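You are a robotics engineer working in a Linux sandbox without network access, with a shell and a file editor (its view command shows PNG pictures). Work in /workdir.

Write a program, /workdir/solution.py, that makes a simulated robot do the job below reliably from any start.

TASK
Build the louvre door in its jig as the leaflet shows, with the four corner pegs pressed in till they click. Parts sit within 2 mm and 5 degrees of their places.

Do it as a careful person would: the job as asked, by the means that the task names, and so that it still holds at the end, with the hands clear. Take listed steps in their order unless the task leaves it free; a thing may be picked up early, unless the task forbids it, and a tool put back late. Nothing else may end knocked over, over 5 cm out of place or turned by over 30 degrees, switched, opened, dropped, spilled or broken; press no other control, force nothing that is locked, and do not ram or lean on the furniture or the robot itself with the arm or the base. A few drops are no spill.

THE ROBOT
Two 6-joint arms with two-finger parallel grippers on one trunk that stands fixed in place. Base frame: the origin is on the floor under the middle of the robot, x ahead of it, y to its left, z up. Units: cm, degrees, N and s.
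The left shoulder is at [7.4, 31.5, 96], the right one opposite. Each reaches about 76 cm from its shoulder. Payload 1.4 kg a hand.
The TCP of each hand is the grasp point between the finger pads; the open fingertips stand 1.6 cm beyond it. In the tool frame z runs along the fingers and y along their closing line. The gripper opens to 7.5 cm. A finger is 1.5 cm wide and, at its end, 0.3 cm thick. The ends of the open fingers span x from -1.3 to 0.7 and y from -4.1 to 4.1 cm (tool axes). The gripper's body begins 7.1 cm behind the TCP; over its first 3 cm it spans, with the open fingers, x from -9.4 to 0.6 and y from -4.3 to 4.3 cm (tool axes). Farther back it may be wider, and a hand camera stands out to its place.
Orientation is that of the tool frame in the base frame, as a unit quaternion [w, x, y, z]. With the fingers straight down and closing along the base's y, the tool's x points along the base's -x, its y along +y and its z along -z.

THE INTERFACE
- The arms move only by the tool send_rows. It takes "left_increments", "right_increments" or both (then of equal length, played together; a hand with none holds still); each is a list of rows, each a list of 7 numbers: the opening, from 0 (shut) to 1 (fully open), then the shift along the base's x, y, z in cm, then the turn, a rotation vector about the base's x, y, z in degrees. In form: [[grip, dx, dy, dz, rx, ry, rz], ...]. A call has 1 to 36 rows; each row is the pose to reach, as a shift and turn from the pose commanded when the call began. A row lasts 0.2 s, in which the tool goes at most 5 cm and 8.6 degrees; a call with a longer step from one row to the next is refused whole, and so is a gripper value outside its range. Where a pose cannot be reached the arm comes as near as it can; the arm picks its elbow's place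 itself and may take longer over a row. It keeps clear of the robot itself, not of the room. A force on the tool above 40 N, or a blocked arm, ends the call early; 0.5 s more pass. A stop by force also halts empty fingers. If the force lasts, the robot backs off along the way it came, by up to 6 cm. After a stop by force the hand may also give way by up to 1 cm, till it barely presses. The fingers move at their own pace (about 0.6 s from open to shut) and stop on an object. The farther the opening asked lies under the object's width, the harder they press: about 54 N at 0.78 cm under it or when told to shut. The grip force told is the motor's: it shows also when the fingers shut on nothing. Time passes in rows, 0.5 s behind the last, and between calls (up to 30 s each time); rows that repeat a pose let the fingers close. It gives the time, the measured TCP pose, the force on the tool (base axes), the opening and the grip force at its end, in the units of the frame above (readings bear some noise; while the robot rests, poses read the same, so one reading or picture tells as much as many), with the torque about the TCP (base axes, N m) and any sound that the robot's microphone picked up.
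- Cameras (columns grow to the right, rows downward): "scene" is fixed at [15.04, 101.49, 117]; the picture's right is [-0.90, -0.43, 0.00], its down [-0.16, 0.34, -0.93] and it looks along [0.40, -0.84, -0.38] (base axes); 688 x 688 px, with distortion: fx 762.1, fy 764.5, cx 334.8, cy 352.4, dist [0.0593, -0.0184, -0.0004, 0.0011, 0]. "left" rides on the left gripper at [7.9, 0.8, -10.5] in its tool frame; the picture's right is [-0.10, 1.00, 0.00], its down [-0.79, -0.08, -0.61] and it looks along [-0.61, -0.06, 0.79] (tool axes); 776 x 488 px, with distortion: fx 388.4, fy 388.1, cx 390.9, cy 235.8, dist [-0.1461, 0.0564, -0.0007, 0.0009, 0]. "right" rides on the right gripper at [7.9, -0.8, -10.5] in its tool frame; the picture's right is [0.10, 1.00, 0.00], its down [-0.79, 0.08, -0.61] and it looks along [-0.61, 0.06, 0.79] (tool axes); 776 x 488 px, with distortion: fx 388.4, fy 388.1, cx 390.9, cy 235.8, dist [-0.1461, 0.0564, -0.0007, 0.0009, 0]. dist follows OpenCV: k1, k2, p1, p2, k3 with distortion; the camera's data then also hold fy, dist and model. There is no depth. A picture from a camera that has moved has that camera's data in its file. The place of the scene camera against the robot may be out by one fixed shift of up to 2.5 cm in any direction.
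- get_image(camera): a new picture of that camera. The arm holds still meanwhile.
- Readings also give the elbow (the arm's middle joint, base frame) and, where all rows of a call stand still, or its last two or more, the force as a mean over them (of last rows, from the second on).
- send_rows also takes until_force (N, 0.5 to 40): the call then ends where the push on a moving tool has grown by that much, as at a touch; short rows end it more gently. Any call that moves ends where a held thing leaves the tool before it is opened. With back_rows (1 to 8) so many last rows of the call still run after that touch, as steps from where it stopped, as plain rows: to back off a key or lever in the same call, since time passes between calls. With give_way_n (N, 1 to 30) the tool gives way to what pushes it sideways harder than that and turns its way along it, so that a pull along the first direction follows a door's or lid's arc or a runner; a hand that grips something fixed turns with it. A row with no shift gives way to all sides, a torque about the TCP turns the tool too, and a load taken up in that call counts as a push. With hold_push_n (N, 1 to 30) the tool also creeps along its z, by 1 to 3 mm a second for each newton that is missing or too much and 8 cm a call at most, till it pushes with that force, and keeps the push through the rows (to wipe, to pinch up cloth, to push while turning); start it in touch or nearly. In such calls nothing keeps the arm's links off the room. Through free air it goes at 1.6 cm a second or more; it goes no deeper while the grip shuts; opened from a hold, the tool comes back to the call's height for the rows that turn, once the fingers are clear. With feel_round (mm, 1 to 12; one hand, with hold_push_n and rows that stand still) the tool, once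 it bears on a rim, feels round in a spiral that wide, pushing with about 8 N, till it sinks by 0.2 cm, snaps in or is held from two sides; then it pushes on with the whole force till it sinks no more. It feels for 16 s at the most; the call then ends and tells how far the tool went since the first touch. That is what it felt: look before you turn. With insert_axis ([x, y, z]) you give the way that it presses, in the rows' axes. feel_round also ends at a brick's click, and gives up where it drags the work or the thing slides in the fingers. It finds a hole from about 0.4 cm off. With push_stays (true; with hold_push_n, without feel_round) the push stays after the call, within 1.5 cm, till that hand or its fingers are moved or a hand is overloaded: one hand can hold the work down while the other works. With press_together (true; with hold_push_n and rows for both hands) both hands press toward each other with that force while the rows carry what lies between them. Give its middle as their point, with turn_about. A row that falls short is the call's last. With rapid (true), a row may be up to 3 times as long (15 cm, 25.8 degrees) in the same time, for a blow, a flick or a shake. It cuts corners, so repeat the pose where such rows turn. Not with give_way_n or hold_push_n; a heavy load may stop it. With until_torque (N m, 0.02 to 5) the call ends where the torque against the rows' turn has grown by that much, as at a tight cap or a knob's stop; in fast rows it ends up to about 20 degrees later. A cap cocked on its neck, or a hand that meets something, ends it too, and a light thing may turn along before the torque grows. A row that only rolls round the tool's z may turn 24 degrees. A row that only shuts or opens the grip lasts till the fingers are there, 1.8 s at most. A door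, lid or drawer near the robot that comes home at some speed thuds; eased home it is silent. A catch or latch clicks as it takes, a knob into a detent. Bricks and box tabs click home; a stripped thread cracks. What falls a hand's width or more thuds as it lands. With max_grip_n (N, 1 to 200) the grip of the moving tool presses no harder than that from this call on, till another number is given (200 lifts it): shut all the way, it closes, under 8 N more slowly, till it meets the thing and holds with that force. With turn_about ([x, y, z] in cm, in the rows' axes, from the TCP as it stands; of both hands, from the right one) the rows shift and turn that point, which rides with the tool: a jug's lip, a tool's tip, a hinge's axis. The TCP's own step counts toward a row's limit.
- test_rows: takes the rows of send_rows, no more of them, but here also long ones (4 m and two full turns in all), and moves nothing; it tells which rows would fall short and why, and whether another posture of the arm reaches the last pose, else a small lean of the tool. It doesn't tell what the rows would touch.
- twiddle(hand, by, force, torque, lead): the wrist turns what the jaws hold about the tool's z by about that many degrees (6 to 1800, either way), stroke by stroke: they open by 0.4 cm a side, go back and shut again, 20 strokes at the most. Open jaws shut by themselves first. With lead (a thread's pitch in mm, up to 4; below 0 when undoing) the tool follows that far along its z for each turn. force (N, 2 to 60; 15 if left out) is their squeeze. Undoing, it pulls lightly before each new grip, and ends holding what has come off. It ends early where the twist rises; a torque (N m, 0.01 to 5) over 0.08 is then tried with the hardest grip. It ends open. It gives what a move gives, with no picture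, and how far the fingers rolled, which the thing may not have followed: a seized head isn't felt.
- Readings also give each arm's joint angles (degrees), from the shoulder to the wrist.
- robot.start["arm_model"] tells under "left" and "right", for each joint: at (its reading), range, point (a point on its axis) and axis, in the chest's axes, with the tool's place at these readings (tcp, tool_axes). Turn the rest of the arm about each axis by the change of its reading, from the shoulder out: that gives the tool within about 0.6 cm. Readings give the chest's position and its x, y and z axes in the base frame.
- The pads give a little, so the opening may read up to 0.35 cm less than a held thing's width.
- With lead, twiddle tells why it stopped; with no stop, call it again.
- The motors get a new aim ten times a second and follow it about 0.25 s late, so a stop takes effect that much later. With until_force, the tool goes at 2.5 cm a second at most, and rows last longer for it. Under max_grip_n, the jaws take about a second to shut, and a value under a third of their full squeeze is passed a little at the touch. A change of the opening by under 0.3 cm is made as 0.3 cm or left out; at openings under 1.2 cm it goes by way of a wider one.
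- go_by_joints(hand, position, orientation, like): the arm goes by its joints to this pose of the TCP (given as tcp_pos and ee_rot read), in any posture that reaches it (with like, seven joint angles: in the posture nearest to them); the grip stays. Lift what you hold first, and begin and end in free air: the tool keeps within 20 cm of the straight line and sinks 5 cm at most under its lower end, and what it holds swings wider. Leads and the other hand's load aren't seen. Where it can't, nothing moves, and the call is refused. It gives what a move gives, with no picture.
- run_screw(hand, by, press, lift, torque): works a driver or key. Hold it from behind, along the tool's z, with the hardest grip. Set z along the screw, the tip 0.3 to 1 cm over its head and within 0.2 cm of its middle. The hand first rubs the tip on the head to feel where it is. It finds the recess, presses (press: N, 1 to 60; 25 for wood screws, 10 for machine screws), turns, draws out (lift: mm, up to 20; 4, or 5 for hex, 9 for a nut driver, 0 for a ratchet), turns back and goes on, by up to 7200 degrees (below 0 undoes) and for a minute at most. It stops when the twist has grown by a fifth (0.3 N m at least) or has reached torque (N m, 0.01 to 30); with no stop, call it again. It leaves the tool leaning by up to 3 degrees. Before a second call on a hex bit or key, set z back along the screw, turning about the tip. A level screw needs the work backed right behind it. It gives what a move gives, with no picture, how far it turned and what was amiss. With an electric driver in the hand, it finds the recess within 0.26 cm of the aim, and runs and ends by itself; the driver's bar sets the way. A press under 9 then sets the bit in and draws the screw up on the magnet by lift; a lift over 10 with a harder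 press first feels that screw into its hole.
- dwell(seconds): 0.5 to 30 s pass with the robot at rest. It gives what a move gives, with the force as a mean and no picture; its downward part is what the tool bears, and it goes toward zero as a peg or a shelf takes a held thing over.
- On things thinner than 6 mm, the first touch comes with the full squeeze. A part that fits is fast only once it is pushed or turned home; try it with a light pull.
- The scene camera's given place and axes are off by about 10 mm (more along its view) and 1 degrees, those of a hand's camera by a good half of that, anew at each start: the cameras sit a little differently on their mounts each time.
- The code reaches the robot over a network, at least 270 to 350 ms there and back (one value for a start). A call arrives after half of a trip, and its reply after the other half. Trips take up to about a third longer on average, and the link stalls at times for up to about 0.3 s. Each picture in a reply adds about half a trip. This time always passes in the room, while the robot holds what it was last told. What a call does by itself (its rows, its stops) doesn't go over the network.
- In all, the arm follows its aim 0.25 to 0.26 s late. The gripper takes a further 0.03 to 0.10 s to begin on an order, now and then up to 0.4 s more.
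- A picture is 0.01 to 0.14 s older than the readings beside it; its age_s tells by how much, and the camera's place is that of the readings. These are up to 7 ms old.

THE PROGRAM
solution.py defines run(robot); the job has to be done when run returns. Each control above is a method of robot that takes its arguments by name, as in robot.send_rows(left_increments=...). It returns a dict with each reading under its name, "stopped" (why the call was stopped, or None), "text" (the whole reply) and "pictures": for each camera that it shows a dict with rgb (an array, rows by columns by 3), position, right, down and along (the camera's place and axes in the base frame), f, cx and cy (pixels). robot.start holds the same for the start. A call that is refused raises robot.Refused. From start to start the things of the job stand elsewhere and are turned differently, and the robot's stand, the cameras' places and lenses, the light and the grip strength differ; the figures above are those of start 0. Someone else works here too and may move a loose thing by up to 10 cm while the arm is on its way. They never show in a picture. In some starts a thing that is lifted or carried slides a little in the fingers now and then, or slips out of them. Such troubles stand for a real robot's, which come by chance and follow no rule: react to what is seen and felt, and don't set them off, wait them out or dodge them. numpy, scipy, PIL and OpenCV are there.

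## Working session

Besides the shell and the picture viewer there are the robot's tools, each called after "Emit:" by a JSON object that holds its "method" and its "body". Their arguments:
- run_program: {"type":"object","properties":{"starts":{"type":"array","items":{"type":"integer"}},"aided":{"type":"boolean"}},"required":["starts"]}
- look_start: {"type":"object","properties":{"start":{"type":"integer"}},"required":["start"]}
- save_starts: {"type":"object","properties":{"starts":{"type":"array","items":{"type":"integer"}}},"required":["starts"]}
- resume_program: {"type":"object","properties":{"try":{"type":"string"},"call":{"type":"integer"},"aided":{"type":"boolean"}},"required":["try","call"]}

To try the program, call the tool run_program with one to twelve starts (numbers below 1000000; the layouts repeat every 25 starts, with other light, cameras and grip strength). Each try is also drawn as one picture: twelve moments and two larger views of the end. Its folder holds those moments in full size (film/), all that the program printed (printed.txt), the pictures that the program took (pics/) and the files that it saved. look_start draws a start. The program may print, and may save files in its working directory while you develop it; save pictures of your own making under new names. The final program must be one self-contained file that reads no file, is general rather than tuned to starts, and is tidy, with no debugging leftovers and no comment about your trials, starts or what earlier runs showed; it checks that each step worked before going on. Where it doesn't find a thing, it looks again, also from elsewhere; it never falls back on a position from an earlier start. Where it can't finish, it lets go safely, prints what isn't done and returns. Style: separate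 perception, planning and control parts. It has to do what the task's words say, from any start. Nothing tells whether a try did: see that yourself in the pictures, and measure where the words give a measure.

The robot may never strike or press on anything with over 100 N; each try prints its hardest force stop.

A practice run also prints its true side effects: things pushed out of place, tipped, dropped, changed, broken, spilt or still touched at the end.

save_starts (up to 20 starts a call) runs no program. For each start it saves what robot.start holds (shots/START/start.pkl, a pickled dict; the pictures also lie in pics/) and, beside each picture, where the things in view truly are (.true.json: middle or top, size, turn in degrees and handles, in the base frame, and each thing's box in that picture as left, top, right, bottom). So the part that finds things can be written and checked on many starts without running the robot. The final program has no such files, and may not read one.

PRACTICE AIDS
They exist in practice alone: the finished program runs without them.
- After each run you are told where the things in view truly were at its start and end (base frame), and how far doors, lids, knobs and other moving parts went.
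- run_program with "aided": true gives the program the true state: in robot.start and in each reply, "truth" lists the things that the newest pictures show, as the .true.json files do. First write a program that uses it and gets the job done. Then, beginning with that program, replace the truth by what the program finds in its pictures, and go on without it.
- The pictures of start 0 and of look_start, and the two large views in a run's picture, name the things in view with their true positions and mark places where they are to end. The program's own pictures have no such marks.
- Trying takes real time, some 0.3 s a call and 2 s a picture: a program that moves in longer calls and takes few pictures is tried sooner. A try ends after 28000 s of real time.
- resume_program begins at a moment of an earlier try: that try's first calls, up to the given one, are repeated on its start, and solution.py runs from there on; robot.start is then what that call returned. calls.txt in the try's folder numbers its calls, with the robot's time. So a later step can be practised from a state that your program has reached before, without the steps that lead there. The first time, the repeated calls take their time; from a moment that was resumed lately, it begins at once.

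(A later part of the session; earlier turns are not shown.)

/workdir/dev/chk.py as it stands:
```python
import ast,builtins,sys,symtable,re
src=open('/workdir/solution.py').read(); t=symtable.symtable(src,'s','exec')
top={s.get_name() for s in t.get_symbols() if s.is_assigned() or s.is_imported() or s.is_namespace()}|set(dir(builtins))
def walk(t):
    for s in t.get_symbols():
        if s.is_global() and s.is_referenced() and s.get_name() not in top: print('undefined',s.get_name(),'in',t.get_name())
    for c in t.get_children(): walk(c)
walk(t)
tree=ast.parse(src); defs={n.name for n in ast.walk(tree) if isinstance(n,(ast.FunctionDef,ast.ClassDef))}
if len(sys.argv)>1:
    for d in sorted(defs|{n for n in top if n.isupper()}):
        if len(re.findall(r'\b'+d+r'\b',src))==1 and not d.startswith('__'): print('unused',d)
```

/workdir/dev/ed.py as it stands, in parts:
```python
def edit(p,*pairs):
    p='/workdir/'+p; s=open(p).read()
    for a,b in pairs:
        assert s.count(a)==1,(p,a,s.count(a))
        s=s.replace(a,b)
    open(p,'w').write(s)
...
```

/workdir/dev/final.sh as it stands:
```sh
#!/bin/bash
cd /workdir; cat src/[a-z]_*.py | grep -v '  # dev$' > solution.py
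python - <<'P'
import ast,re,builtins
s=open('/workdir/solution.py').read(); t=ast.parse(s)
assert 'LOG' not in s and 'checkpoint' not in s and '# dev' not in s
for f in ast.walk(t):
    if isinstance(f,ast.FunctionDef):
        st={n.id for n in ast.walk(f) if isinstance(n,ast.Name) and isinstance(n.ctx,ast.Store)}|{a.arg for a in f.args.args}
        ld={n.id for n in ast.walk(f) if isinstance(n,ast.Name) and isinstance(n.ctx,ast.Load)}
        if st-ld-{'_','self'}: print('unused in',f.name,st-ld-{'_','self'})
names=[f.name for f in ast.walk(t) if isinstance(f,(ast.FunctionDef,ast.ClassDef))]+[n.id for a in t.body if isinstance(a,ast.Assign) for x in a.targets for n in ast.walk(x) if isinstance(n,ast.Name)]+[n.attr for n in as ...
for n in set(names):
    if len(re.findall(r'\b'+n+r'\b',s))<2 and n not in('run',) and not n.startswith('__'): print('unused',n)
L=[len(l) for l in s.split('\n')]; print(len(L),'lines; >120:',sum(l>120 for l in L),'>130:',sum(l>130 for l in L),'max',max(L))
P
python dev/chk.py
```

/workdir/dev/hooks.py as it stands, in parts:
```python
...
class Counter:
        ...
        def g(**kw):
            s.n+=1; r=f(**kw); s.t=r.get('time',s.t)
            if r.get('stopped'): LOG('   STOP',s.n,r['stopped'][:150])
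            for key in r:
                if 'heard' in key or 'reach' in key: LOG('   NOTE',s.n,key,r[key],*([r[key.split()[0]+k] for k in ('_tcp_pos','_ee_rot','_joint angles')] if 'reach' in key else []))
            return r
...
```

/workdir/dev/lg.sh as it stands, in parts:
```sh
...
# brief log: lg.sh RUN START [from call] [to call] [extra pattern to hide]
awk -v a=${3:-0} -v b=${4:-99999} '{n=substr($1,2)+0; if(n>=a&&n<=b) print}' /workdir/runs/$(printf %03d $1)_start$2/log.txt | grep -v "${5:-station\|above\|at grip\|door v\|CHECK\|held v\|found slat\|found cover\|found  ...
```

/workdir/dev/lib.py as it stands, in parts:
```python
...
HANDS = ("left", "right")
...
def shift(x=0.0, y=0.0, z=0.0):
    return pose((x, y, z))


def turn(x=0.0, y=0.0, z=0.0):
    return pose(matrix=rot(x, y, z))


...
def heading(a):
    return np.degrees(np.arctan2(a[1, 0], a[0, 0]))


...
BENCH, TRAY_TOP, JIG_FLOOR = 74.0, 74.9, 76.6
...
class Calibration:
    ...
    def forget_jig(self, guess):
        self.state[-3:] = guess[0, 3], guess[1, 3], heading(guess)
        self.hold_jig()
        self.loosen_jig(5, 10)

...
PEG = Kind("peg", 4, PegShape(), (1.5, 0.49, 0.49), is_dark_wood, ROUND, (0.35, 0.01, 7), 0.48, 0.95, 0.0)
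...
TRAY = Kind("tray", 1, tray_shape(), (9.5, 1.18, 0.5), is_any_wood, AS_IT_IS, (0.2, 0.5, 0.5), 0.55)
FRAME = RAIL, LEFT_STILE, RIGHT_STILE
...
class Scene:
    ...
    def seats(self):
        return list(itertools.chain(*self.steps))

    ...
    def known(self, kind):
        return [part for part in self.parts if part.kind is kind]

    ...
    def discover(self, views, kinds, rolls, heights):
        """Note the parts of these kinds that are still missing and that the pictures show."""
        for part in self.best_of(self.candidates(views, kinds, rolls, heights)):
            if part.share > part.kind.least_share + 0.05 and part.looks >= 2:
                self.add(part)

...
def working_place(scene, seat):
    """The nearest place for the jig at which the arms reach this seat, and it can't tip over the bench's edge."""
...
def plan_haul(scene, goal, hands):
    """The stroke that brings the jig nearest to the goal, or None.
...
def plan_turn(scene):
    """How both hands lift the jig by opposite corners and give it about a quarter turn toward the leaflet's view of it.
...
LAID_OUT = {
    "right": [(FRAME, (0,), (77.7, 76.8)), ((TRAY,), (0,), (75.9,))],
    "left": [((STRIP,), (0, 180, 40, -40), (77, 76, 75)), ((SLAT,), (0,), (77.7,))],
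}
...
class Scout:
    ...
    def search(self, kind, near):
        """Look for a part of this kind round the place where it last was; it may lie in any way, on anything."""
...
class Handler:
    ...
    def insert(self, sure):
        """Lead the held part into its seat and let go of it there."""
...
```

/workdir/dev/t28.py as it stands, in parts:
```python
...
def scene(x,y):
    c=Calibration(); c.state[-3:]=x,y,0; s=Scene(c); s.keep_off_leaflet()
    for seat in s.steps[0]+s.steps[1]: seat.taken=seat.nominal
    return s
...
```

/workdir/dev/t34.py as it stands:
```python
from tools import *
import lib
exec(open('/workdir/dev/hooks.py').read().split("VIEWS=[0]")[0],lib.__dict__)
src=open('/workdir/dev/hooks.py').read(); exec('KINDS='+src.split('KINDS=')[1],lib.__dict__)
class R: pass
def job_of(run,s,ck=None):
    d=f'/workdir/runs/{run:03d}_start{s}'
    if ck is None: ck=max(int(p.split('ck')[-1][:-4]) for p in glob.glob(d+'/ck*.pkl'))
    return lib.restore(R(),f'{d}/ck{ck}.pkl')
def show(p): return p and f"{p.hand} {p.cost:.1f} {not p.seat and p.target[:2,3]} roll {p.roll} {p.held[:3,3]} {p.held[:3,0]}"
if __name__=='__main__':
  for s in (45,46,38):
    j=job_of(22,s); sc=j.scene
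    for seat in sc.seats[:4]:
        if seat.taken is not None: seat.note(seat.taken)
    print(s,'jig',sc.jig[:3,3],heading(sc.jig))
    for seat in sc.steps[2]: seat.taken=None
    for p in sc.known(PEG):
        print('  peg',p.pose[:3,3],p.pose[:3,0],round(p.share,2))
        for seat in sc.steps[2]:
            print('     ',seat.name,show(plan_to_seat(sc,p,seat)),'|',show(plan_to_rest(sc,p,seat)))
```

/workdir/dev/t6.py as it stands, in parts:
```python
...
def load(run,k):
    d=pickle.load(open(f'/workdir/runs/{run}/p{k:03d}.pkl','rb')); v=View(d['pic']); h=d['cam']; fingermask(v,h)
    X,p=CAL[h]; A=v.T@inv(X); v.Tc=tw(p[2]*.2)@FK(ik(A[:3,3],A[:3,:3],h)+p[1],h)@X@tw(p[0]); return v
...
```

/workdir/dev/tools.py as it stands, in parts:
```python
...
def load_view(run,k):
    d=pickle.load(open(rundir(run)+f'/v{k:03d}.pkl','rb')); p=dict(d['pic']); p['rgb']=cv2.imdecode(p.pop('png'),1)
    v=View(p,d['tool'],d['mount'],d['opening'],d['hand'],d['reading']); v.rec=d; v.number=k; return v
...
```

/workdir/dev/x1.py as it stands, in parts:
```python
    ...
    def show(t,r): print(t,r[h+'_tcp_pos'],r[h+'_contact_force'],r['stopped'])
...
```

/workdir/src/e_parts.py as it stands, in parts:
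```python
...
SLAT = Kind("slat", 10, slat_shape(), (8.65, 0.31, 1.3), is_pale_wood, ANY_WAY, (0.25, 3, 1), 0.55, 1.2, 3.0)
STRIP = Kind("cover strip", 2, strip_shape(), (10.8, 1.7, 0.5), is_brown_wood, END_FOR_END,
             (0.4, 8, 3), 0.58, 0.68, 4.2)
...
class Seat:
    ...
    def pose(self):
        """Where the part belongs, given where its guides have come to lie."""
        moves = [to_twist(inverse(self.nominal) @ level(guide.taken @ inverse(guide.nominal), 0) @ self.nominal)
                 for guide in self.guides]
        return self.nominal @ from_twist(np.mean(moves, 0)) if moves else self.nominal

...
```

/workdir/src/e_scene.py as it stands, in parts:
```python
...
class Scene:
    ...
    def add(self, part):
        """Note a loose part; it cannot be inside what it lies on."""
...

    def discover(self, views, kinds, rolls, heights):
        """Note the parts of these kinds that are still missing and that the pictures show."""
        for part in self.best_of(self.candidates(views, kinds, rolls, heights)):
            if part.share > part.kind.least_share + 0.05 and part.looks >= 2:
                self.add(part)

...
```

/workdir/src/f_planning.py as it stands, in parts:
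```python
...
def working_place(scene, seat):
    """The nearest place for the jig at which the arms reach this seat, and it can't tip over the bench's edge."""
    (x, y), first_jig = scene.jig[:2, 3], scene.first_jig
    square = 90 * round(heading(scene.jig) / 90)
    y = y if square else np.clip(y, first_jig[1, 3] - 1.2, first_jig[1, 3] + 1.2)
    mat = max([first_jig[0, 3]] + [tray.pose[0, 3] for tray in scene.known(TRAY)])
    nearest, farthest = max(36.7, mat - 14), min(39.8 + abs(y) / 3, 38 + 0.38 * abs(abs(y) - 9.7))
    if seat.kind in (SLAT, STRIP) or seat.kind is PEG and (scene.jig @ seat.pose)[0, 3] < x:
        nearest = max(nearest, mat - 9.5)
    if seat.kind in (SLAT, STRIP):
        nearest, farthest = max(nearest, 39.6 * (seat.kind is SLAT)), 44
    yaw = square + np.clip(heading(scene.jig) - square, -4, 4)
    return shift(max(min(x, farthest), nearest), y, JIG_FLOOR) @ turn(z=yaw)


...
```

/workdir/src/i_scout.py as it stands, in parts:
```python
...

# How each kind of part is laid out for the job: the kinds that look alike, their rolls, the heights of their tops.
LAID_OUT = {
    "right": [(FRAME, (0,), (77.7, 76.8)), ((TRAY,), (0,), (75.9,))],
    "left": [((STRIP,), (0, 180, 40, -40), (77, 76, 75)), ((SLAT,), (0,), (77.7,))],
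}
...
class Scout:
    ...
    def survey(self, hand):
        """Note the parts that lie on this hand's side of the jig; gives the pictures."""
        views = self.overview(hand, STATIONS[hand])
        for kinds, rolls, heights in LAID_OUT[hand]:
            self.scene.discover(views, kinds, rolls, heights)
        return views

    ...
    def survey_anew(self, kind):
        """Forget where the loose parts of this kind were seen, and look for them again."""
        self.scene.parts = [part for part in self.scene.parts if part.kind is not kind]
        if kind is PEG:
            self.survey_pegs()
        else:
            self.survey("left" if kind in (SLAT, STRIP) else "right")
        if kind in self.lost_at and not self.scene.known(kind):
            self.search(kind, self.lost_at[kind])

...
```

View /tmp/a.png

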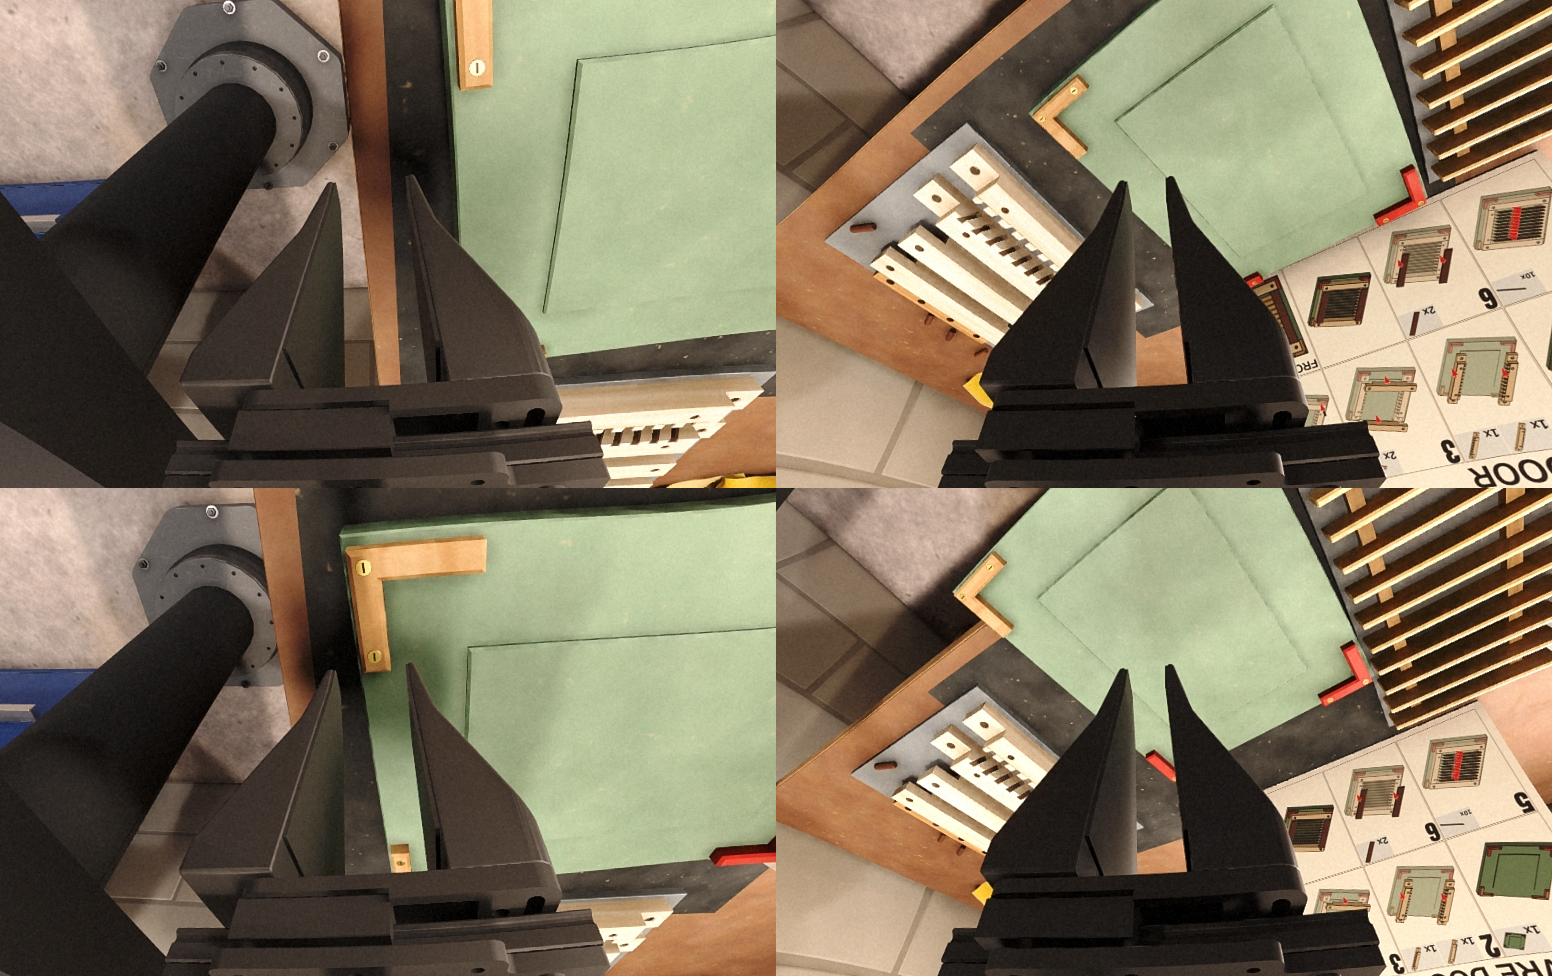

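View /tmp/b.png

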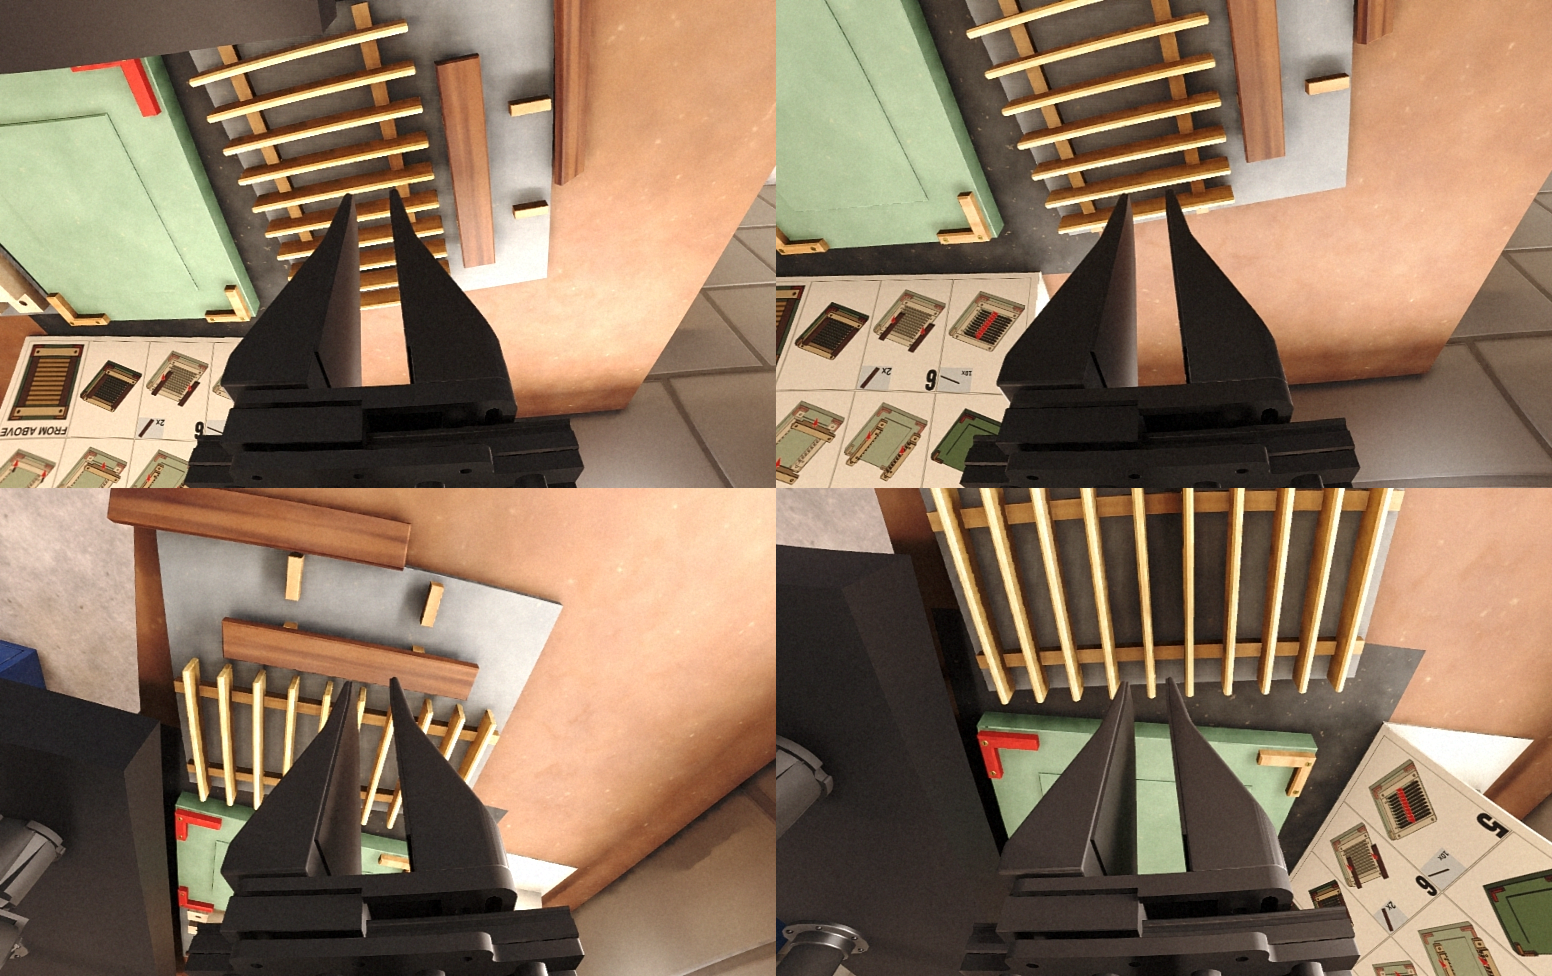

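```bash
cd /workdir; sed -n 1,135p src/e_parts.py; grep -n "def load_view" -A12 dev/tools.py; cd dev; cat > t62.py <<'E'
from t34 import *
import time,sys,re
def left_views(run,s):
    d=f'/workdir/runs/{run:03d}_start{s}'
    n=int(re.search(r'\[(\d+)\]   found slat',open(d+'/log.txt').read()).group(1))
    ks=[k for k in range(40) if os.path.exists(f'{d}/v{k:03d}.pkl') and (p:=pickle.load(open(f'{d}/v{k:03d}.pkl','rb')))['hand']=='left' and n-8<p['call']<=n]
    ck=min(int(p.split('ck')[-1][:-4]) for p in glob.glob(d+'/ck*.pkl'))
    return job_of(run,s,ck),[load_view((run,s),k) for k in ks]
if __name__=='__main__':
  for a in sys.argv[1:]:
    run,s=map(int,a.split(':')); j,views=left_views(run,s); sc=j.scene
    old=[p for p in sc.parts if p.kind in (SLAT,STRIP)]
    sc.parts=[p for p in sc.parts if p.kind not in (SLAT,STRIP)]
    SLAT.count=13; t=time.time()
    sc.discover(views,*LAID_OUT['left'][1])
    print(a,len(views),[round(p.share,2) if any(q.kind is SLAT and np.linalg.norm((q.pose-p.pose)[:3,3])<1 for q in old) else (round(p.share,2),p.pose[:3,3].round(1).tolist()) for p in sc.known(SLAT)],round(time.time()-t),flush=True)
E
export OMP_NUM_THREADS=1 OPENBLAS_NUM_THREADS=1; (timeout 100 python t62.py 65:333 63:300 63:306 63:293 62:294 62:295 > /tmp/o1 2>&1 &  timeout 100 python t62.py 65:325 63:299 63:292 62:303 62:296 62:297 > /tmp/o2 2>&1; wait); cat /tmp/o1 /tmp/o2 | sed 's/np.float64//g'
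```

```text
# ======================================================================================
# The parts and their seats
# ======================================================================================

def is_jig_green(rgb):
    return (rgb[..., 1] > rgb[..., 0] - 4) & (rgb[..., 1] > 60)


def is_pale_wood(rgb):
    return (rgb[..., 0] > 110) & (rgb[..., 1] > 0.68 * rgb[..., 0]) & (rgb[..., 1] < 1.04 * rgb[..., 0])


def is_brown_wood(rgb):
    return (rgb[..., 0] > 40) & (rgb[..., 1] < 0.86 * rgb[..., 0]) & (rgb[..., 2] > 0.25 * rgb[..., 0])


def is_any_wood(rgb):
    return is_pale_wood(rgb) | is_brown_wood(rgb)


def is_jig_or_door(rgb):
    return is_jig_green(rgb) | is_any_wood(rgb)


def is_dark_wood(rgb):
    return (rgb[..., 0] < 210) & (rgb[..., 1] < 0.74 * rgb[..., 0]) & (rgb[..., 2] > 0.2 * rgb[..., 0])


@dataclasses.dataclass(eq=False)
class Kind:
    """A sort of part."""

    name: str
    count: int
    shape: Shape
    size: tuple             # half sizes
    has_colour: object
    symmetries: list        # the turns that leave it as it is
    askew: tuple            # how far it may be off a level rest: height, roll, pitch
    least_share: float      # of its edges that the pictures must show
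    grip_depth: float = 0   # of the fingertips under its top
    grip_offset: float = 0  # from its middle toward the camera, so that an end is in view

    @property
    def lies(self):
        """How it may lie: the rolls about its length that look alike from above, and the heights of its top."""
        supports = np.array([BENCH, TRAY_TOP, 76.0, JIG_FLOOR + PANEL, 77.7, JIG_FLOOR + DOOR_TOP])
        if self is PEG:
            return [((0,), supports + 0.5)]
        if self is SLAT:
            return [((0,), (77.7,)), ((90,), supports + 0.6)]
        if self is STRIP:
            return [((0, 180, 38, -38), supports + 1.5), ((90, -90), supports + 3.4)]
        return [((0, 180), supports + 2.8), ((90, -90), supports + 3.6)]

    @property
    def underside(self):
        """How far it reaches below its middle."""
        return -self.shape.points[:, 2].min(initial=-self.size[2])

    @property
    def corners(self):
        return np.array(list(itertools.product(BOTH, BOTH, BOTH))) * self.size

    def coloured(self, view, place, others):
        """The share of the points on the part's top that have its colour."""
        length, width, _ = np.minimum(self.size, 9)
        along = np.linspace(-0.8, 0.8, 12) * length
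        points = apply(place, np.c_[along, np.resize([0.3, -0.3], 12) * width, 0 * along])
        points[:, 2] += 0.85 / np.max(np.abs(place[2, :3]) / self.size) if self is not PEG else 0.15
        points = points[view.shows(points) & ~others.hide(points, view.camera[:3, 3])]
        return min(1.0, self.has_colour(view.colours(points)).mean() / 0.8) if len(points) else 1.0


AS_IT_IS, END_FOR_END = [np.eye(4)], [np.eye(4), turn(z=180)]
ANY_WAY = END_FOR_END + [turn(x=180), turn(y=180)]
ROUND = [end @ turn(x=angle) for end in END_FOR_END for angle in range(0, 360, 10)]

LEFT_STILE = Kind("left stile", 1, stile_shape(1), (14.5, 1.8, 1.4), is_pale_wood, AS_IT_IS,
                  (0.25, 2, 2), 0.7, 1.7, 2.5)
RIGHT_STILE = Kind("right stile", 1, stile_shape(-1), (14.5, 1.8, 1.4), is_pale_wood, AS_IT_IS,
                   (0.25, 2, 2), 0.7, 1.7, 2.5)
RAIL = Kind("rail", 2, rail_shape(), (11.5, 1.8, 1.4), is_pale_wood, END_FOR_END, (0.25, 2, 2), 0.7, 1.7, 4.5)
PEG = Kind("peg", 4, PegShape(), (1.5, 0.49, 0.49), is_dark_wood, ROUND, (0.35, 0.01, 7), 0.48, 0.95, 0.0)
SLAT = Kind("slat", 10, slat_shape(), (8.65, 0.31, 1.3), is_pale_wood, ANY_WAY, (0.25, 3, 1), 0.55, 1.2, 3.0)
STRIP = Kind("cover strip", 2, strip_shape(), (10.8, 1.7, 0.5), is_brown_wood, END_FOR_END,
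             (0.4, 8, 3), 0.58, 0.68, 4.2)
TRAY = Kind("tray", 1, tray_shape(), (9.5, 1.18, 0.5), is_any_wood, AS_IT_IS, (0.2, 0.5, 0.5), 0.55)
FRAME = RAIL, LEFT_STILE, RIGHT_STILE


class Part:
    """A loose part: its pose in the base frame, how sure that is, and how well the pictures bore it out."""

    def __init__(self, kind, place, cov):
        self.kind, self.pose, self.cov = kind, place, cov
        self.hits = self.seen = self.looks = 0
        self.sought = False

    @property
    def blocks(self):
        return self.kind.shape.blocks.moved(self.pose)

    @property
    def spine(self):
        return apply(self.pose, np.outer(np.linspace(-0.9, 0.9, 9), (self.kind.size[0], 0, 0)))

    @property
    def way_out(self):
        """A slat that stands in slots is drawn out along them."""
        edgewise = self.pose[:3, 2] * np.sign(self.pose[2, 2])
        return edgewise if self.kind is SLAT and edgewise[2] > 0.6 else UP

    @property
    def share(self):
        return self.hits / max(self.seen, 1)

    @property
    def merit(self):
        return self.hits - 0.8 * (self.seen - self.hits)

    def rests_on(self, solids):
        """Whether it is neither within these solids nor up in the air."""
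        gaps = solids.distance(self.spine)
        sunk = gaps.min() <= -0.15 - 0.08 * self.kind.size[0]
        outside = np.median(gaps) > (0.05 if self.kind is PEG else -0.25) and not sunk
        return outside and (gaps.min() < max(self.kind.size[1:]) + 0.7 or self.spine[:, 2].min() < 77.2)

    def unsteadiness(self, solids):
        """How far it is from lying at rest: sunk into these solids, or leaning on nothing."""
        gaps = solids.distance(self.spine)
        leaning = abs(gaps[:5].min() - gaps[4:].min()) if self.kind is PEG and abs(self.pose[2, 0]) < 0.9 else 0
        return max(0, 0.3 - gaps.min()) + max(0, leaning - 0.2)
83:def load_view(run,k):
84-    d=pickle.load(open(rundir(run)+f'/v{k:03d}.pkl','rb')); p=dict(d['pic']); p['rgb']=cv2.imdecode(p.pop('png'),1)
85-    v=View(p,d['tool'],d['mount'],d['opening'],d['hand'],d['reading']); v.rec=d; v.number=k; return v
86-def save(name,ims,cols=2):
87-    h=max(i.shape[0] for i in ims); w=max(i.shape[1] for i in ims); rows=-(-len(ims)//cols); out=np.zeros((rows*h,cols*w,3),np.uint8)
88-    for k,i in enumerate(ims): out[k//cols*h:k//cols*h+i.shape[0],k%cols*w:k%cols*w+i.shape[1]]=i
89-    cv2.imwrite(name,out[...,::-1])
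Traceback (most recent call last):
  File "/workdir/dev/t62.py", line 11, in <module>
    run,s=map(int,a.split(':')); j,views=left_views(run,s); sc=j.scene
                                         ~~~~~~~~~~^^^^^^^
  File "/workdir/dev/t62.py", line 6, in left_views
    ks=[k for k in range(40) if os.path.exists(f'{d}/v{k:03d}.pkl') and (p:=pickle.load(open(f'{d}/v{k:03d}.pkl','rb')))['hand']=='left' and n-8<p['call']<=n]
                                ^^
NameError: name 'os' is not defined. Did you mean: 's'? Or did you forget to import 'os'?
Traceback (most recent call last):
  File "/workdir/dev/t62.py", line 11, in <module>
    run,s=map(int,a.split(':')); j,views=left_views(run,s); sc=j.scene
                                         ~~~~~~~~~~^^^^^^^
  File "/workdir/dev/t62.py", line 6, in left_views
    ks=[k for k in range(40) if os.path.exists(f'{d}/v{k:03d}.pkl') and (p:=pickle.load(open(f'{d}/v{k:03d}.pkl','rb')))['hand']=='left' and n-8<p['call']<=n]
                                ^^
NameError: name 'os' is not defined. Did you mean: 's'? Or did you forget to import 'os'?
```

```bash
cd /workdir/dev; sed -i 's/import time,sys,re/import time,sys,re,os/' t62.py; export OMP_NUM_THREADS=1 OPENBLAS_NUM_THREADS=1; (timeout 70 python t62.py 65:333 63:300 63:306 63:293 62:294 62:295 > /tmp/o1 2>&1 &  timeout 70 python t62.py 65:325 63:299 63:292 62:303 62:296 62:297 > /tmp/o2 2>&1; wait); cat /tmp/o1 /tmp/o2 | sed 's/np.float64//g'; cd ..; for d in runs/05[5-9]* runs/06[0-3]*; do [ -f $d/log.txt ] && echo $d $(grep -m14 "found slat\|found cover" $d/log.txt | awk 'NR==1{c=$1} $1==c' | awk '{printf "%s%s ", ($3=="cover"?"S":""), $NF}'); done
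```

```text
65:333 4 [(0.79), (0.81), ((0.74), [31.4, 41.1, 76.4]), (0.78), (0.73), (0.83), (0.74), (0.71), ((0.71), [28.3, 40.8, 76.4]), (0.76)] 8
63:300 4 [(0.82), (0.81), (0.83), (0.81), (0.82), (0.79), (0.79), (0.76), (0.7), (0.75)] 8
63:306 4 [(0.81), (0.75), (0.76), (0.8), (0.73), (0.73), (0.7), (0.74), (0.73), (0.71), ((0.62), [38.4, 43.1, 76.0])] 9
63:293 4 [(0.77), (0.77), (0.77), (0.73), (0.8), (0.76), (0.77), (0.74), (0.75), (0.78)] 8
62:294 4 [(0.73), (0.78), (0.73), (0.74), (0.75), (0.7), (0.69), (0.67), (0.69), (0.7)] 10
62:295 4 [(0.74), (0.72), (0.75), (0.74), (0.7), (0.73), (0.72), (0.69), (0.73), (0.69)] 12
65:325 4 [(0.78), (0.82), (0.87), (0.8), (0.8), (0.8), (0.78), (0.75), (0.77), (0.75)] 10
63:299 4 [(0.77), (0.75), (0.74), (0.73), (0.78), (0.71), (0.71), (0.73), (0.71), (0.67)] 11
63:292 4 [(0.75), (0.78), (0.75), (0.68), (0.73), (0.69), (0.72), (0.72), (0.73), (0.64)] 12
62:303 4 [(0.81), (0.78), (0.77), (0.76), (0.78), (0.71), (0.77), (0.73), (0.73), (0.71)] 8
62:296 4 [(0.75), (0.81), (0.78), (0.78), (0.76), (0.8), (0.73), (0.7), (0.74), (0.64)] 10
62:297 4 [(0.81), (0.78), (0.75), (0.74), (0.78), (0.73), (0.71), (0.68), (0.74), (0.62)] 9
runs/055_start163 S0.96
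runs/056_start163 S0.83
runs/057_start226 S0.83 S0.82 0.73 0.75 0.75 0.75 0.74 0.73 0.71 0.69 0.72 0.67
runs/057_start232 S0.88 S0.79 0.74 0.70 0.71 0.71 0.73 0.72 0.69 0.70 0.71 0.66
runs/057_start242 S0.83 S0.79 0.79 0.79 0.80 0.78 0.79 0.72 0.73 0.72 0.73 0.69
runs/057_start243 S0.82 S0.80 0.76 0.73 0.73 0.73 0.74 0.72 0.73 0.70 0.71 0.62
runs/057_start250 S0.80 S0.80 0.80 0.79 0.79 0.78 0.80 0.80 0.74 0.77 0.79 0.74
runs/058_start238 S0.87 S0.84 0.83 0.81 0.83 0.76 0.79 0.79 0.76 0.72 0.72 0.66
runs/058_start249 S0.80 S0.71 0.76 0.79 0.75 0.79 0.74 0.71 0.74 0.72 0.68 0.65
runs/058_start258 S0.85 S0.88 0.81 0.78 0.76 0.80 0.74 0.74 0.78 0.71 0.72 0.70
runs/058_start263 S0.83 S0.79 0.83 0.77 0.74 0.76 0.75 0.78 0.77 0.76 0.66 0.69
runs/058_start268 S0.74 S0.75 0.72 0.70 0.71 0.64 0.64 0.67 0.68 0.68 0.66 0.65
runs/058_start275 S0.82 S0.78 0.81 0.79 0.73 0.76 0.73 0.75 0.76 0.73 0.67 0.72
runs/059_start275
runs/060_start279 S0.74 S0.78 0.70 0.72 0.73 0.71 0.71 0.68 0.70 0.66 0.68 0.68
runs/060_start280 S0.83 S0.79 0.75 0.78 0.77 0.74 0.69 0.76 0.70 0.71 0.77 0.65
runs/060_start281 S0.79 S0.71 0.68 0.75 0.70 0.72 0.69 0.67 0.64 0.63 0.62
runs/060_start284 S0.81 S0.89 0.80 0.81 0.81 0.76 0.77 0.81 0.74 0.75 0.75 0.73
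runs/060_start287 S0.84 S0.78 0.75 0.75 0.79 0.81 0.72 0.74 0.71 0.71 0.75 0.68
runs/060_start289 S0.81 S0.79 0.71 0.71 0.70 0.74 0.69 0.68 0.68 0.67 0.65
runs/061_start290 S0.83 S0.80 0.75 0.78 0.75 0.73 0.75 0.73 0.69 0.72 0.73 0.69
runs/061_start291 S0.80 S0.73 0.76 0.69 0.66 0.69 0.69 0.71 0.70 0.68 0.71 0.71
runs/061_start302 S0.78 S0.70 0.78 0.79 0.70 0.73 0.68 0.72 0.67 0.67 0.61
runs/061_start304 S0.80 S0.77 0.75 0.81 0.78 0.77 0.70 0.80 0.77 0.75 0.73 0.73
runs/061_start310 S0.81 S0.77 0.73 0.74 0.72 0.71 0.72 0.68 0.70 0.71 0.70 0.71
runs/061_start311 S0.82 S0.81 0.78 0.82 0.80 0.84 0.80 0.75 0.79 0.77 0.73 0.80
runs/062_start294 S0.81 S0.71 0.73 0.78 0.74 0.73 0.75 0.70 0.69 0.67 0.69 0.70
runs/062_start295 S0.83 S0.80 0.74 0.72 0.75 0.74 0.70 0.73 0.70 0.72 0.73 0.68
runs/062_start296 S0.81 S0.79 0.78 0.74 0.80 0.78 0.76 0.80 0.73 0.70 0.74 0.64
runs/062_start297 S0.84 S0.79 0.81 0.78 0.75 0.74 0.77 0.73 0.71 0.74 0.68 0.61
runs/062_start298 S0.80 S0.83 0.81 0.80 0.76 0.79 0.78 0.77 0.76 0.77 0.77 0.75
runs/062_start303 S0.82 S0.77 0.81 0.77 0.77 0.76 0.78 0.71 0.76 0.74 0.72 0.71
runs/063_start292 S0.81 S0.78 0.68 0.74 0.78 0.74 0.73 0.69 0.72 0.72 0.73 0.64
runs/063_start293 S0.85 S0.79 0.78 0.77 0.76 0.73 0.80 0.76 0.77 0.74 0.74 0.78
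runs/063_start299 S0.82 S0.71 0.77 0.75 0.74 0.74 0.78 0.71 0.72 0.71 0.72 0.68
runs/063_start300 S0.82 S0.83 0.82 0.83 0.81 0.81 0.82 0.79 0.79 0.76 0.71 0.75
runs/063_start306 S0.81 S0.80 0.81 0.75 0.76 0.79 0.73 0.72 0.70 0.74 0.73 0.71
runs/063_start313 S0.83 S0.80 0.76 0.79 0.76 0.75 0.77 0.72 0.74 0.70 0.70 0.64
```

```bash
cd /workdir; cat > /tmp/e1.py <<'E'
import sys; sys.path.insert(0,'/workdir/dev')
from ed import edit
edit('src/i_scout.py',
('''    "left": [((STRIP,), (0, 180, 40, -40), (77, 76, 75)), ((SLAT,), (0,), (77.7,))],''',
'''    "left": [((SLAT,), (0,), (77.7,)), ((STRIP,), (0, 180, 40, -40), (77, 76, 75))],'''),
('''        """Forget where the loose parts of this kind were seen, and look for them again."""
        self.scene.parts = [part for part in self.scene.parts if part.kind is not kind]
''','''        """Forget the loose parts of this kind and of those that it may be mistaken for, and look for them again."""
        alike = FRAME if kind in FRAME else (PEG,) if kind is PEG else (SLAT, STRIP)
        self.scene.parts = [part for part in self.scene.parts if part.kind not in alike]
'''))
edit('src/f_planning.py',
('''    y = y if square else np.clip(y, first_jig[1, 3] - 1.2, first_jig[1, 3] + 1.2)
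''','''    leeway = 3.5 if square % 180 else 1.2
    y = np.clip(y, first_jig[1, 3] - leeway, first_jig[1, 3] + leeway)
'''))
E
python /tmp/e1.py; dev/build.sh; cd dev; cat > t63.py <<'E'
from t62 import *
for a in sys.argv[1:]:
    run,s=map(int,a.split(':')); j,views=left_views(run,s); sc=j.scene
    old=[p for p in sc.parts if p.kind in (SLAT,STRIP)]
    sc.parts=[p for p in sc.parts if p.kind not in (SLAT,STRIP)]
    t=time.time()
    for x in LAID_OUT['left']: sc.discover(views,*x)
    print(a,len(sc.known(SLAT)),'old',len(old),[round(p.share,2) if any(q.kind is STRIP and np.linalg.norm((q.pose-p.pose)[:3,3])<1 for q in old) else (round(p.share,2),p.pose[:3,3].round(1).tolist()) for p in sc.known(STRIP)],round(time.time()-t),flush=True)
E
grep -h "   jig \[\|   turn " ../runs/{057_start250,058_start275,059_start275}/log.txt | cut -c1-70 | head -50
export OMP_NUM_THREADS=1 OPENBLAS_NUM_THREADS=1; (timeout 120 python t63.py 65:333 60:281 63:306 61:302 62:294 58:258 > /tmp/o1 2>&1 &  timeout 120 python t63.py 57:226 63:299 60:289 58:249 58:268 61:291 > /tmp/o2 2>&1; wait); cat /tmp/o1 /tmp/o2 | sed 's/np.float64//g'
```

```text
[53]    jig [48.69 14.19] -175.9 miss 9.0
[76]    jig [40.41 15.53] -173.0 miss 1.2
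[93]    turn -96 [41.   16.69] 1.3 [-12.3  -12.19] [0.67 9.44] [array(
[93]    turn -96 [40.   16.69] 1.4 [-12.3  -12.19] [0.67 5.24] [array(
[93]    turn -96 [39.   16.69] 1.4 [-12.3  -12.19] [0.67 3.24] [array(
[118]    jig [40.25 14.23] -170.0 miss 2.6
[134]    turn -96 [41.   16.69] 1.3 [-12.3  -12.19] [0.09 9.44] [array
[134]    turn -96 [40.   16.69] 1.4 [-12.3  -12.19] [0.09 5.24] [array
[134]    turn -96 [39.   16.69] 1.4 [-12.3  -12.19] [0.09 3.24] [array
[159]    jig [37.15 16.21] -97.4 miss 3.5
[178]    turn -13 [39.   16.19] 1.6 [-15.19   9.3 ] [0.   6.42] [array
[178]    turn -20 [41.   17.69] 1.3 [-15.19   9.3 ] [0.   5.46] [array
[178]    turn -20 [40.   17.69] 1.6 [-15.19   9.3 ] [0.   3.37] [array
[199]    jig [38.43 17.28] -21.8 miss 8.5
[218]    jig [38.4 13.8] -9.1 miss 2.7
[566]    jig [39.23 13.64] -4.3 miss 4.9
[591]    jig [43.03 13.31] -4.4 miss 1.1
[53]    jig [48.6  14.26] -175.9 miss 8.9
[76]    jig [41.08 15.59] -173.0 miss 1.8
[93]    turn -96 [41.   16.76] 1.4 [-12.3  -12.19] [0.67 9.82] [array(
[93]    turn -96 [40.   16.76] 1.4 [-12.3  -12.19] [0.67 5.44] [array(
[93]    turn -96 [39.   16.76] 1.4 [-12.3  -12.19] [0.67 3.35] [array(
[121]    jig [37.21 16.16] -96.8 miss 3.1
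[140]    jig [38.05 16.35] -94.2 miss 1.4
[159]    turn -13 [39.   16.26] 1.6 [-15.19   9.3 ] [0.   6.56] [array
[159]    turn -20 [41.   17.26] 1.3 [-15.19   9.3 ] [0.   4.75] [array
[159]    turn -20 [40.   17.76] 1.5 [-15.19   9.3 ] [0.   3.43] [array
[185]    jig [38.48 17.09] -21.6 miss 8.2
[206]    jig [38.32 13.68] -8.9 miss 2.6
65:333 10 old 10 [(0.82), ((0.84), [22.1, 61.5, 75.2])] 12
Traceback (most recent call last):
  File "/workdir/dev/t63.py", line 7, in <module>
    for x in LAID_OUT['left']: sc.discover(views,*x)
                               ~~~~~~~~~~~^^^^^^^^^^
  File "/workdir/dev/lib.py", line 1291, in discover
    for part in self.best_of(self.candidates(views, kinds, rolls, heights)):
                ~~~~~~~~~~~~^^^^^^^^^^^^^^^^^^^^^^^^^^^^^^^^^^^^^^^^^^^^^^^
  File "/workdir/dev/lib.py", line 1276, in best_of
    for part in sorted(parts, key=lambda part: -part.merit):
                ~~~~~~^^^^^^^^^^^^^^^^^^^^^^^^^^^^^^^^^^^^^
  File "/workdir/dev/lib.py", line 1222, in candidates
    first, others, missing = kinds[0], self.obstacles(), sum(map(self.missing, kinds))
                                       ~~~~~~~~~~~~~~^^
  File "/workdir/dev/lib.py", line 1091, in obstacles
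    return self.fixtures + self.door().blocks.moved(self.jig) + self.loose(*without)
           ^^^^^^^^^^^^^
  File "/workdir/dev/lib.py", line 1072, in fixtures
    fixtures += Blocks.box((0, -self.leaflet_side, -1), (12, self.leaflet_side, 32),
                                ^^^^^^^^^^^^^^^^^
AttributeError: 'Scene' object has no attribute 'leaflet_side'
Traceback (most recent call last):
  File "/workdir/dev/t63.py", line 7, in <module>
    for x in LAID_OUT['left']: sc.discover(views,*x)
                               ~~~~~~~~~~~^^^^^^^^^^
  File "/workdir/dev/lib.py", line 1291, in discover
    for part in self.best_of(self.candidates(views, kinds, rolls, heights)):
                ~~~~~~~~~~~~^^^^^^^^^^^^^^^^^^^^^^^^^^^^^^^^^^^^^^^^^^^^^^^
  File "/workdir/dev/lib.py", line 1276, in best_of
    for part in sorted(parts, key=lambda part: -part.merit):
                ~~~~~~^^^^^^^^^^^^^^^^^^^^^^^^^^^^^^^^^^^^^
  File "/workdir/dev/lib.py", line 1222, in candidates
    first, others, missing = kinds[0], self.obstacles(), sum(map(self.missing, kinds))
                                       ~~~~~~~~~~~~~~^^
  File "/workdir/dev/lib.py", line 1091, in obstacles
    return self.fixtures + self.door().blocks.moved(self.jig) + self.loose(*without)
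           ^^^^^^^^^^^^^
  File "/workdir/dev/lib.py", line 1072, in fixtures
    fixtures += Blocks.box((0, -self.leaflet_side, -1), (12, self.leaflet_side, 32),
                                ^^^^^^^^^^^^^^^^^
AttributeError: 'Scene' object has no attribute 'leaflet_side'
```

```bash
cd /workdir/dev; sed -i 's/; sc=j.scene$/; sc=j.scene; sc.leaflet_side=29/' t63.py; cat > t64.py <<'E'
from t34 import *
import time
j=job_of(65,325,53); sc=j.scene; seat=sc.seats[0]
for x,y,h in ((52,20,-174),(52,20,-184),(46,9,-176),(42,20.3,-174),(53,10,-168)):
    sc.calibration.forget_jig(shift(x,y,JIG_FLOOR)@turn(z=h)); g=working_place(sc,seat); s=plan_haul(sc,g,HANDS)
    print((x,y,h),'goal',g[:2,3],round(heading(g)),s and (s[0],s[1][:3,3]),flush=True)
for x,y,h in ((40.2,15.4,-176),(39.3,13,176),(40.8,16.3,175),(38.5,12.5,-174),(41,16.5,-172)):
    sc.calibration.forget_jig(shift(x,y,JIG_FLOOR)@turn(z=h)); t=time.time(); print((x,y,h),plan_turn(sc) is not None,round(time.time()-t),flush=True)
E
export OMP_NUM_THREADS=1 OPENBLAS_NUM_THREADS=1; (timeout 120 python t63.py 60:281 63:306 61:302 62:294 58:258 58:268 61:291 > /tmp/o1 2>&1 &  (timeout 60 python t64.py;  timeout 70 python t63.py 57:226 63:299 60:289 58:249 ) > /tmp/o2 2>&1; wait); cat /tmp/o1 /tmp/o2 | sed 's/np.float64//g'
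```

```text
60:281 10 old 11 [(0.79)] 38
63:306 10 old 12 [(0.82), (0.81)] 9
61:302 9 old 11 [(0.78), (0.7)] 39
(52, 20, -174) goal [40.18 15.45] -176 ('left', array([15.19,  9.3 ,  1.8 ]))
(52, 20, -184) goal [40.18 15.45] 176 ('left', array([15.19,  9.3 ,  1.8 ]))
(46, 9, -176) goal [39.38 13.05] -176 ('left', array([15.19, -9.3 ,  1.8 ]))
(42, 20.3, -174) goal [40.18 15.45] -176 ('left', array([-15.19,  -9.3 ,   1.8 ]))
(53, 10, -168) goal [39.38 13.05] -176 ('left', array([15.19, -9.3 ,  1.8 ]))
(40.2, 15.4, -176) True 15
(39.3, 13, 176) True 15
(40.8, 16.3, 175) True 14
57:226 10 old 12 [(0.83), (0.82)] 13
63:299 10 old 12 [(0.83), (0.71)] 37
60:289 9 old 11 [(0.81), (0.79)] 17
```

```bash
cd /workdir; grep "found cover\|== .*strip" runs/060_start281/log.txt runs/063_start306/log.txt | cut -c1-170; dev/final.sh
```

```text
runs/060_start281/log.txt:[53]   found cover strip [35.59 48.33 76.75] yaw 6 tilt 4 share 0.79
runs/060_start281/log.txt:[53]   found cover strip [36.25 42.55 76.58] yaw 6 tilt 0 share 0.71
runs/063_start306/log.txt:[53]   found cover strip [36.41 42.72 76.52] yaw 6 tilt 1 share 0.81
runs/063_start306/log.txt:[53]   found cover strip [35.79 48.45 76.6 ] yaw 6 tilt 1 share 0.80
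runs/063_start306/log.txt:[762] == left cover strip left cost 0.6 to seat [36.41 42.72 76.52] roll 0 held [-4.2   0.    1.84] [-1.   -0.    0.09]
runs/063_start306/log.txt:[787] == right cover strip left cost 0.6 to seat [35.79 48.45 76.6 ] roll 0 held [-4.2   0.    1.84] [-1.    0.    0.09]
unused in edges {'eye'}
2702 lines; >120: 0 >130: 0 max 120
```

```bash
cd /workdir; cat > /tmp/e1.py <<'E'
import sys; sys.path.insert(0,'/workdir/dev')
from ed import edit
edit('src/i_scout.py',
('''# How each kind of part is laid out for the job: the kinds that look alike, their rolls, the heights of their tops.
LAID_OUT = {
    "right": [(FRAME, (0,), (77.7, 76.8)), ((TRAY,), (0,), (75.9,))],
    "left": [((SLAT,), (0,), (77.7,)), ((STRIP,), (0, 180, 40, -40), (77, 76, 75))],''',
'''# How the parts are laid out: the kinds that look alike, their rolls, the heights of their tops, how clearly they show.
# Two slats can pass for a strip and a strip's edge for a slat, so the clear slats come first and the faint ones last.
LAID_OUT = {
    "right": [(FRAME, (0,), (77.7, 76.8), 0.05), ((TRAY,), (0,), (75.9,), 0.05)],
    "left": [((SLAT,), (0,), (77.7,), 0.11), ((STRIP,), (0, 180, 40, -40), (77, 76, 75), 0.05),
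             ((SLAT,), (0,), (77.7,), 0.05)],'''),
('''        for kinds, rolls, heights in LAID_OUT[hand]:
            self.scene.discover(views, kinds, rolls, heights)''','''        for kinds, rolls, heights, margin in LAID_OUT[hand]:
            self.scene.discover(views, kinds, rolls, heights, margin)'''))
edit('src/e_scene.py',
('''    def discover(self, views, kinds, rolls, heights):''','''    def discover(self, views, kinds, rolls, heights, margin):'''),
('''part.kind.least_share + 0.05 and part.looks >= 2:
                self.add(part)''','''part.kind.least_share + margin and part.looks >= 2:
                self.add(part)'''))
E
python /tmp/e1.py; grep -n "discover" src/*.py; dev/build.sh; cd dev; export OMP_NUM_THREADS=1 OPENBLAS_NUM_THREADS=1; (timeout 100 python t63.py 60:281  > /tmp/o1 2>&1 &  timeout 100 python t63.py 65:333 62:297 > /tmp/o2 2>&1; wait); cat /tmp/o1 /tmp/o2 | sed 's/np.float64//g'; cd ..; dev/final.sh
```

```text
src/e_scene.py:263:    def discover(self, views, kinds, rolls, heights, margin):
src/i_scout.py:138:            self.scene.discover(views, kinds, rolls, heights, margin)
60:281 9 old 11 [(0.79), (0.71)] 45
65:333 10 old 10 [(0.82), ((0.84), [22.1, 61.5, 75.2])] 11
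62:297 10 old 12 [(0.83), (0.8)] 14
unused in edges {'eye'}
2704 lines; >120: 0 >130: 0 max 120
```

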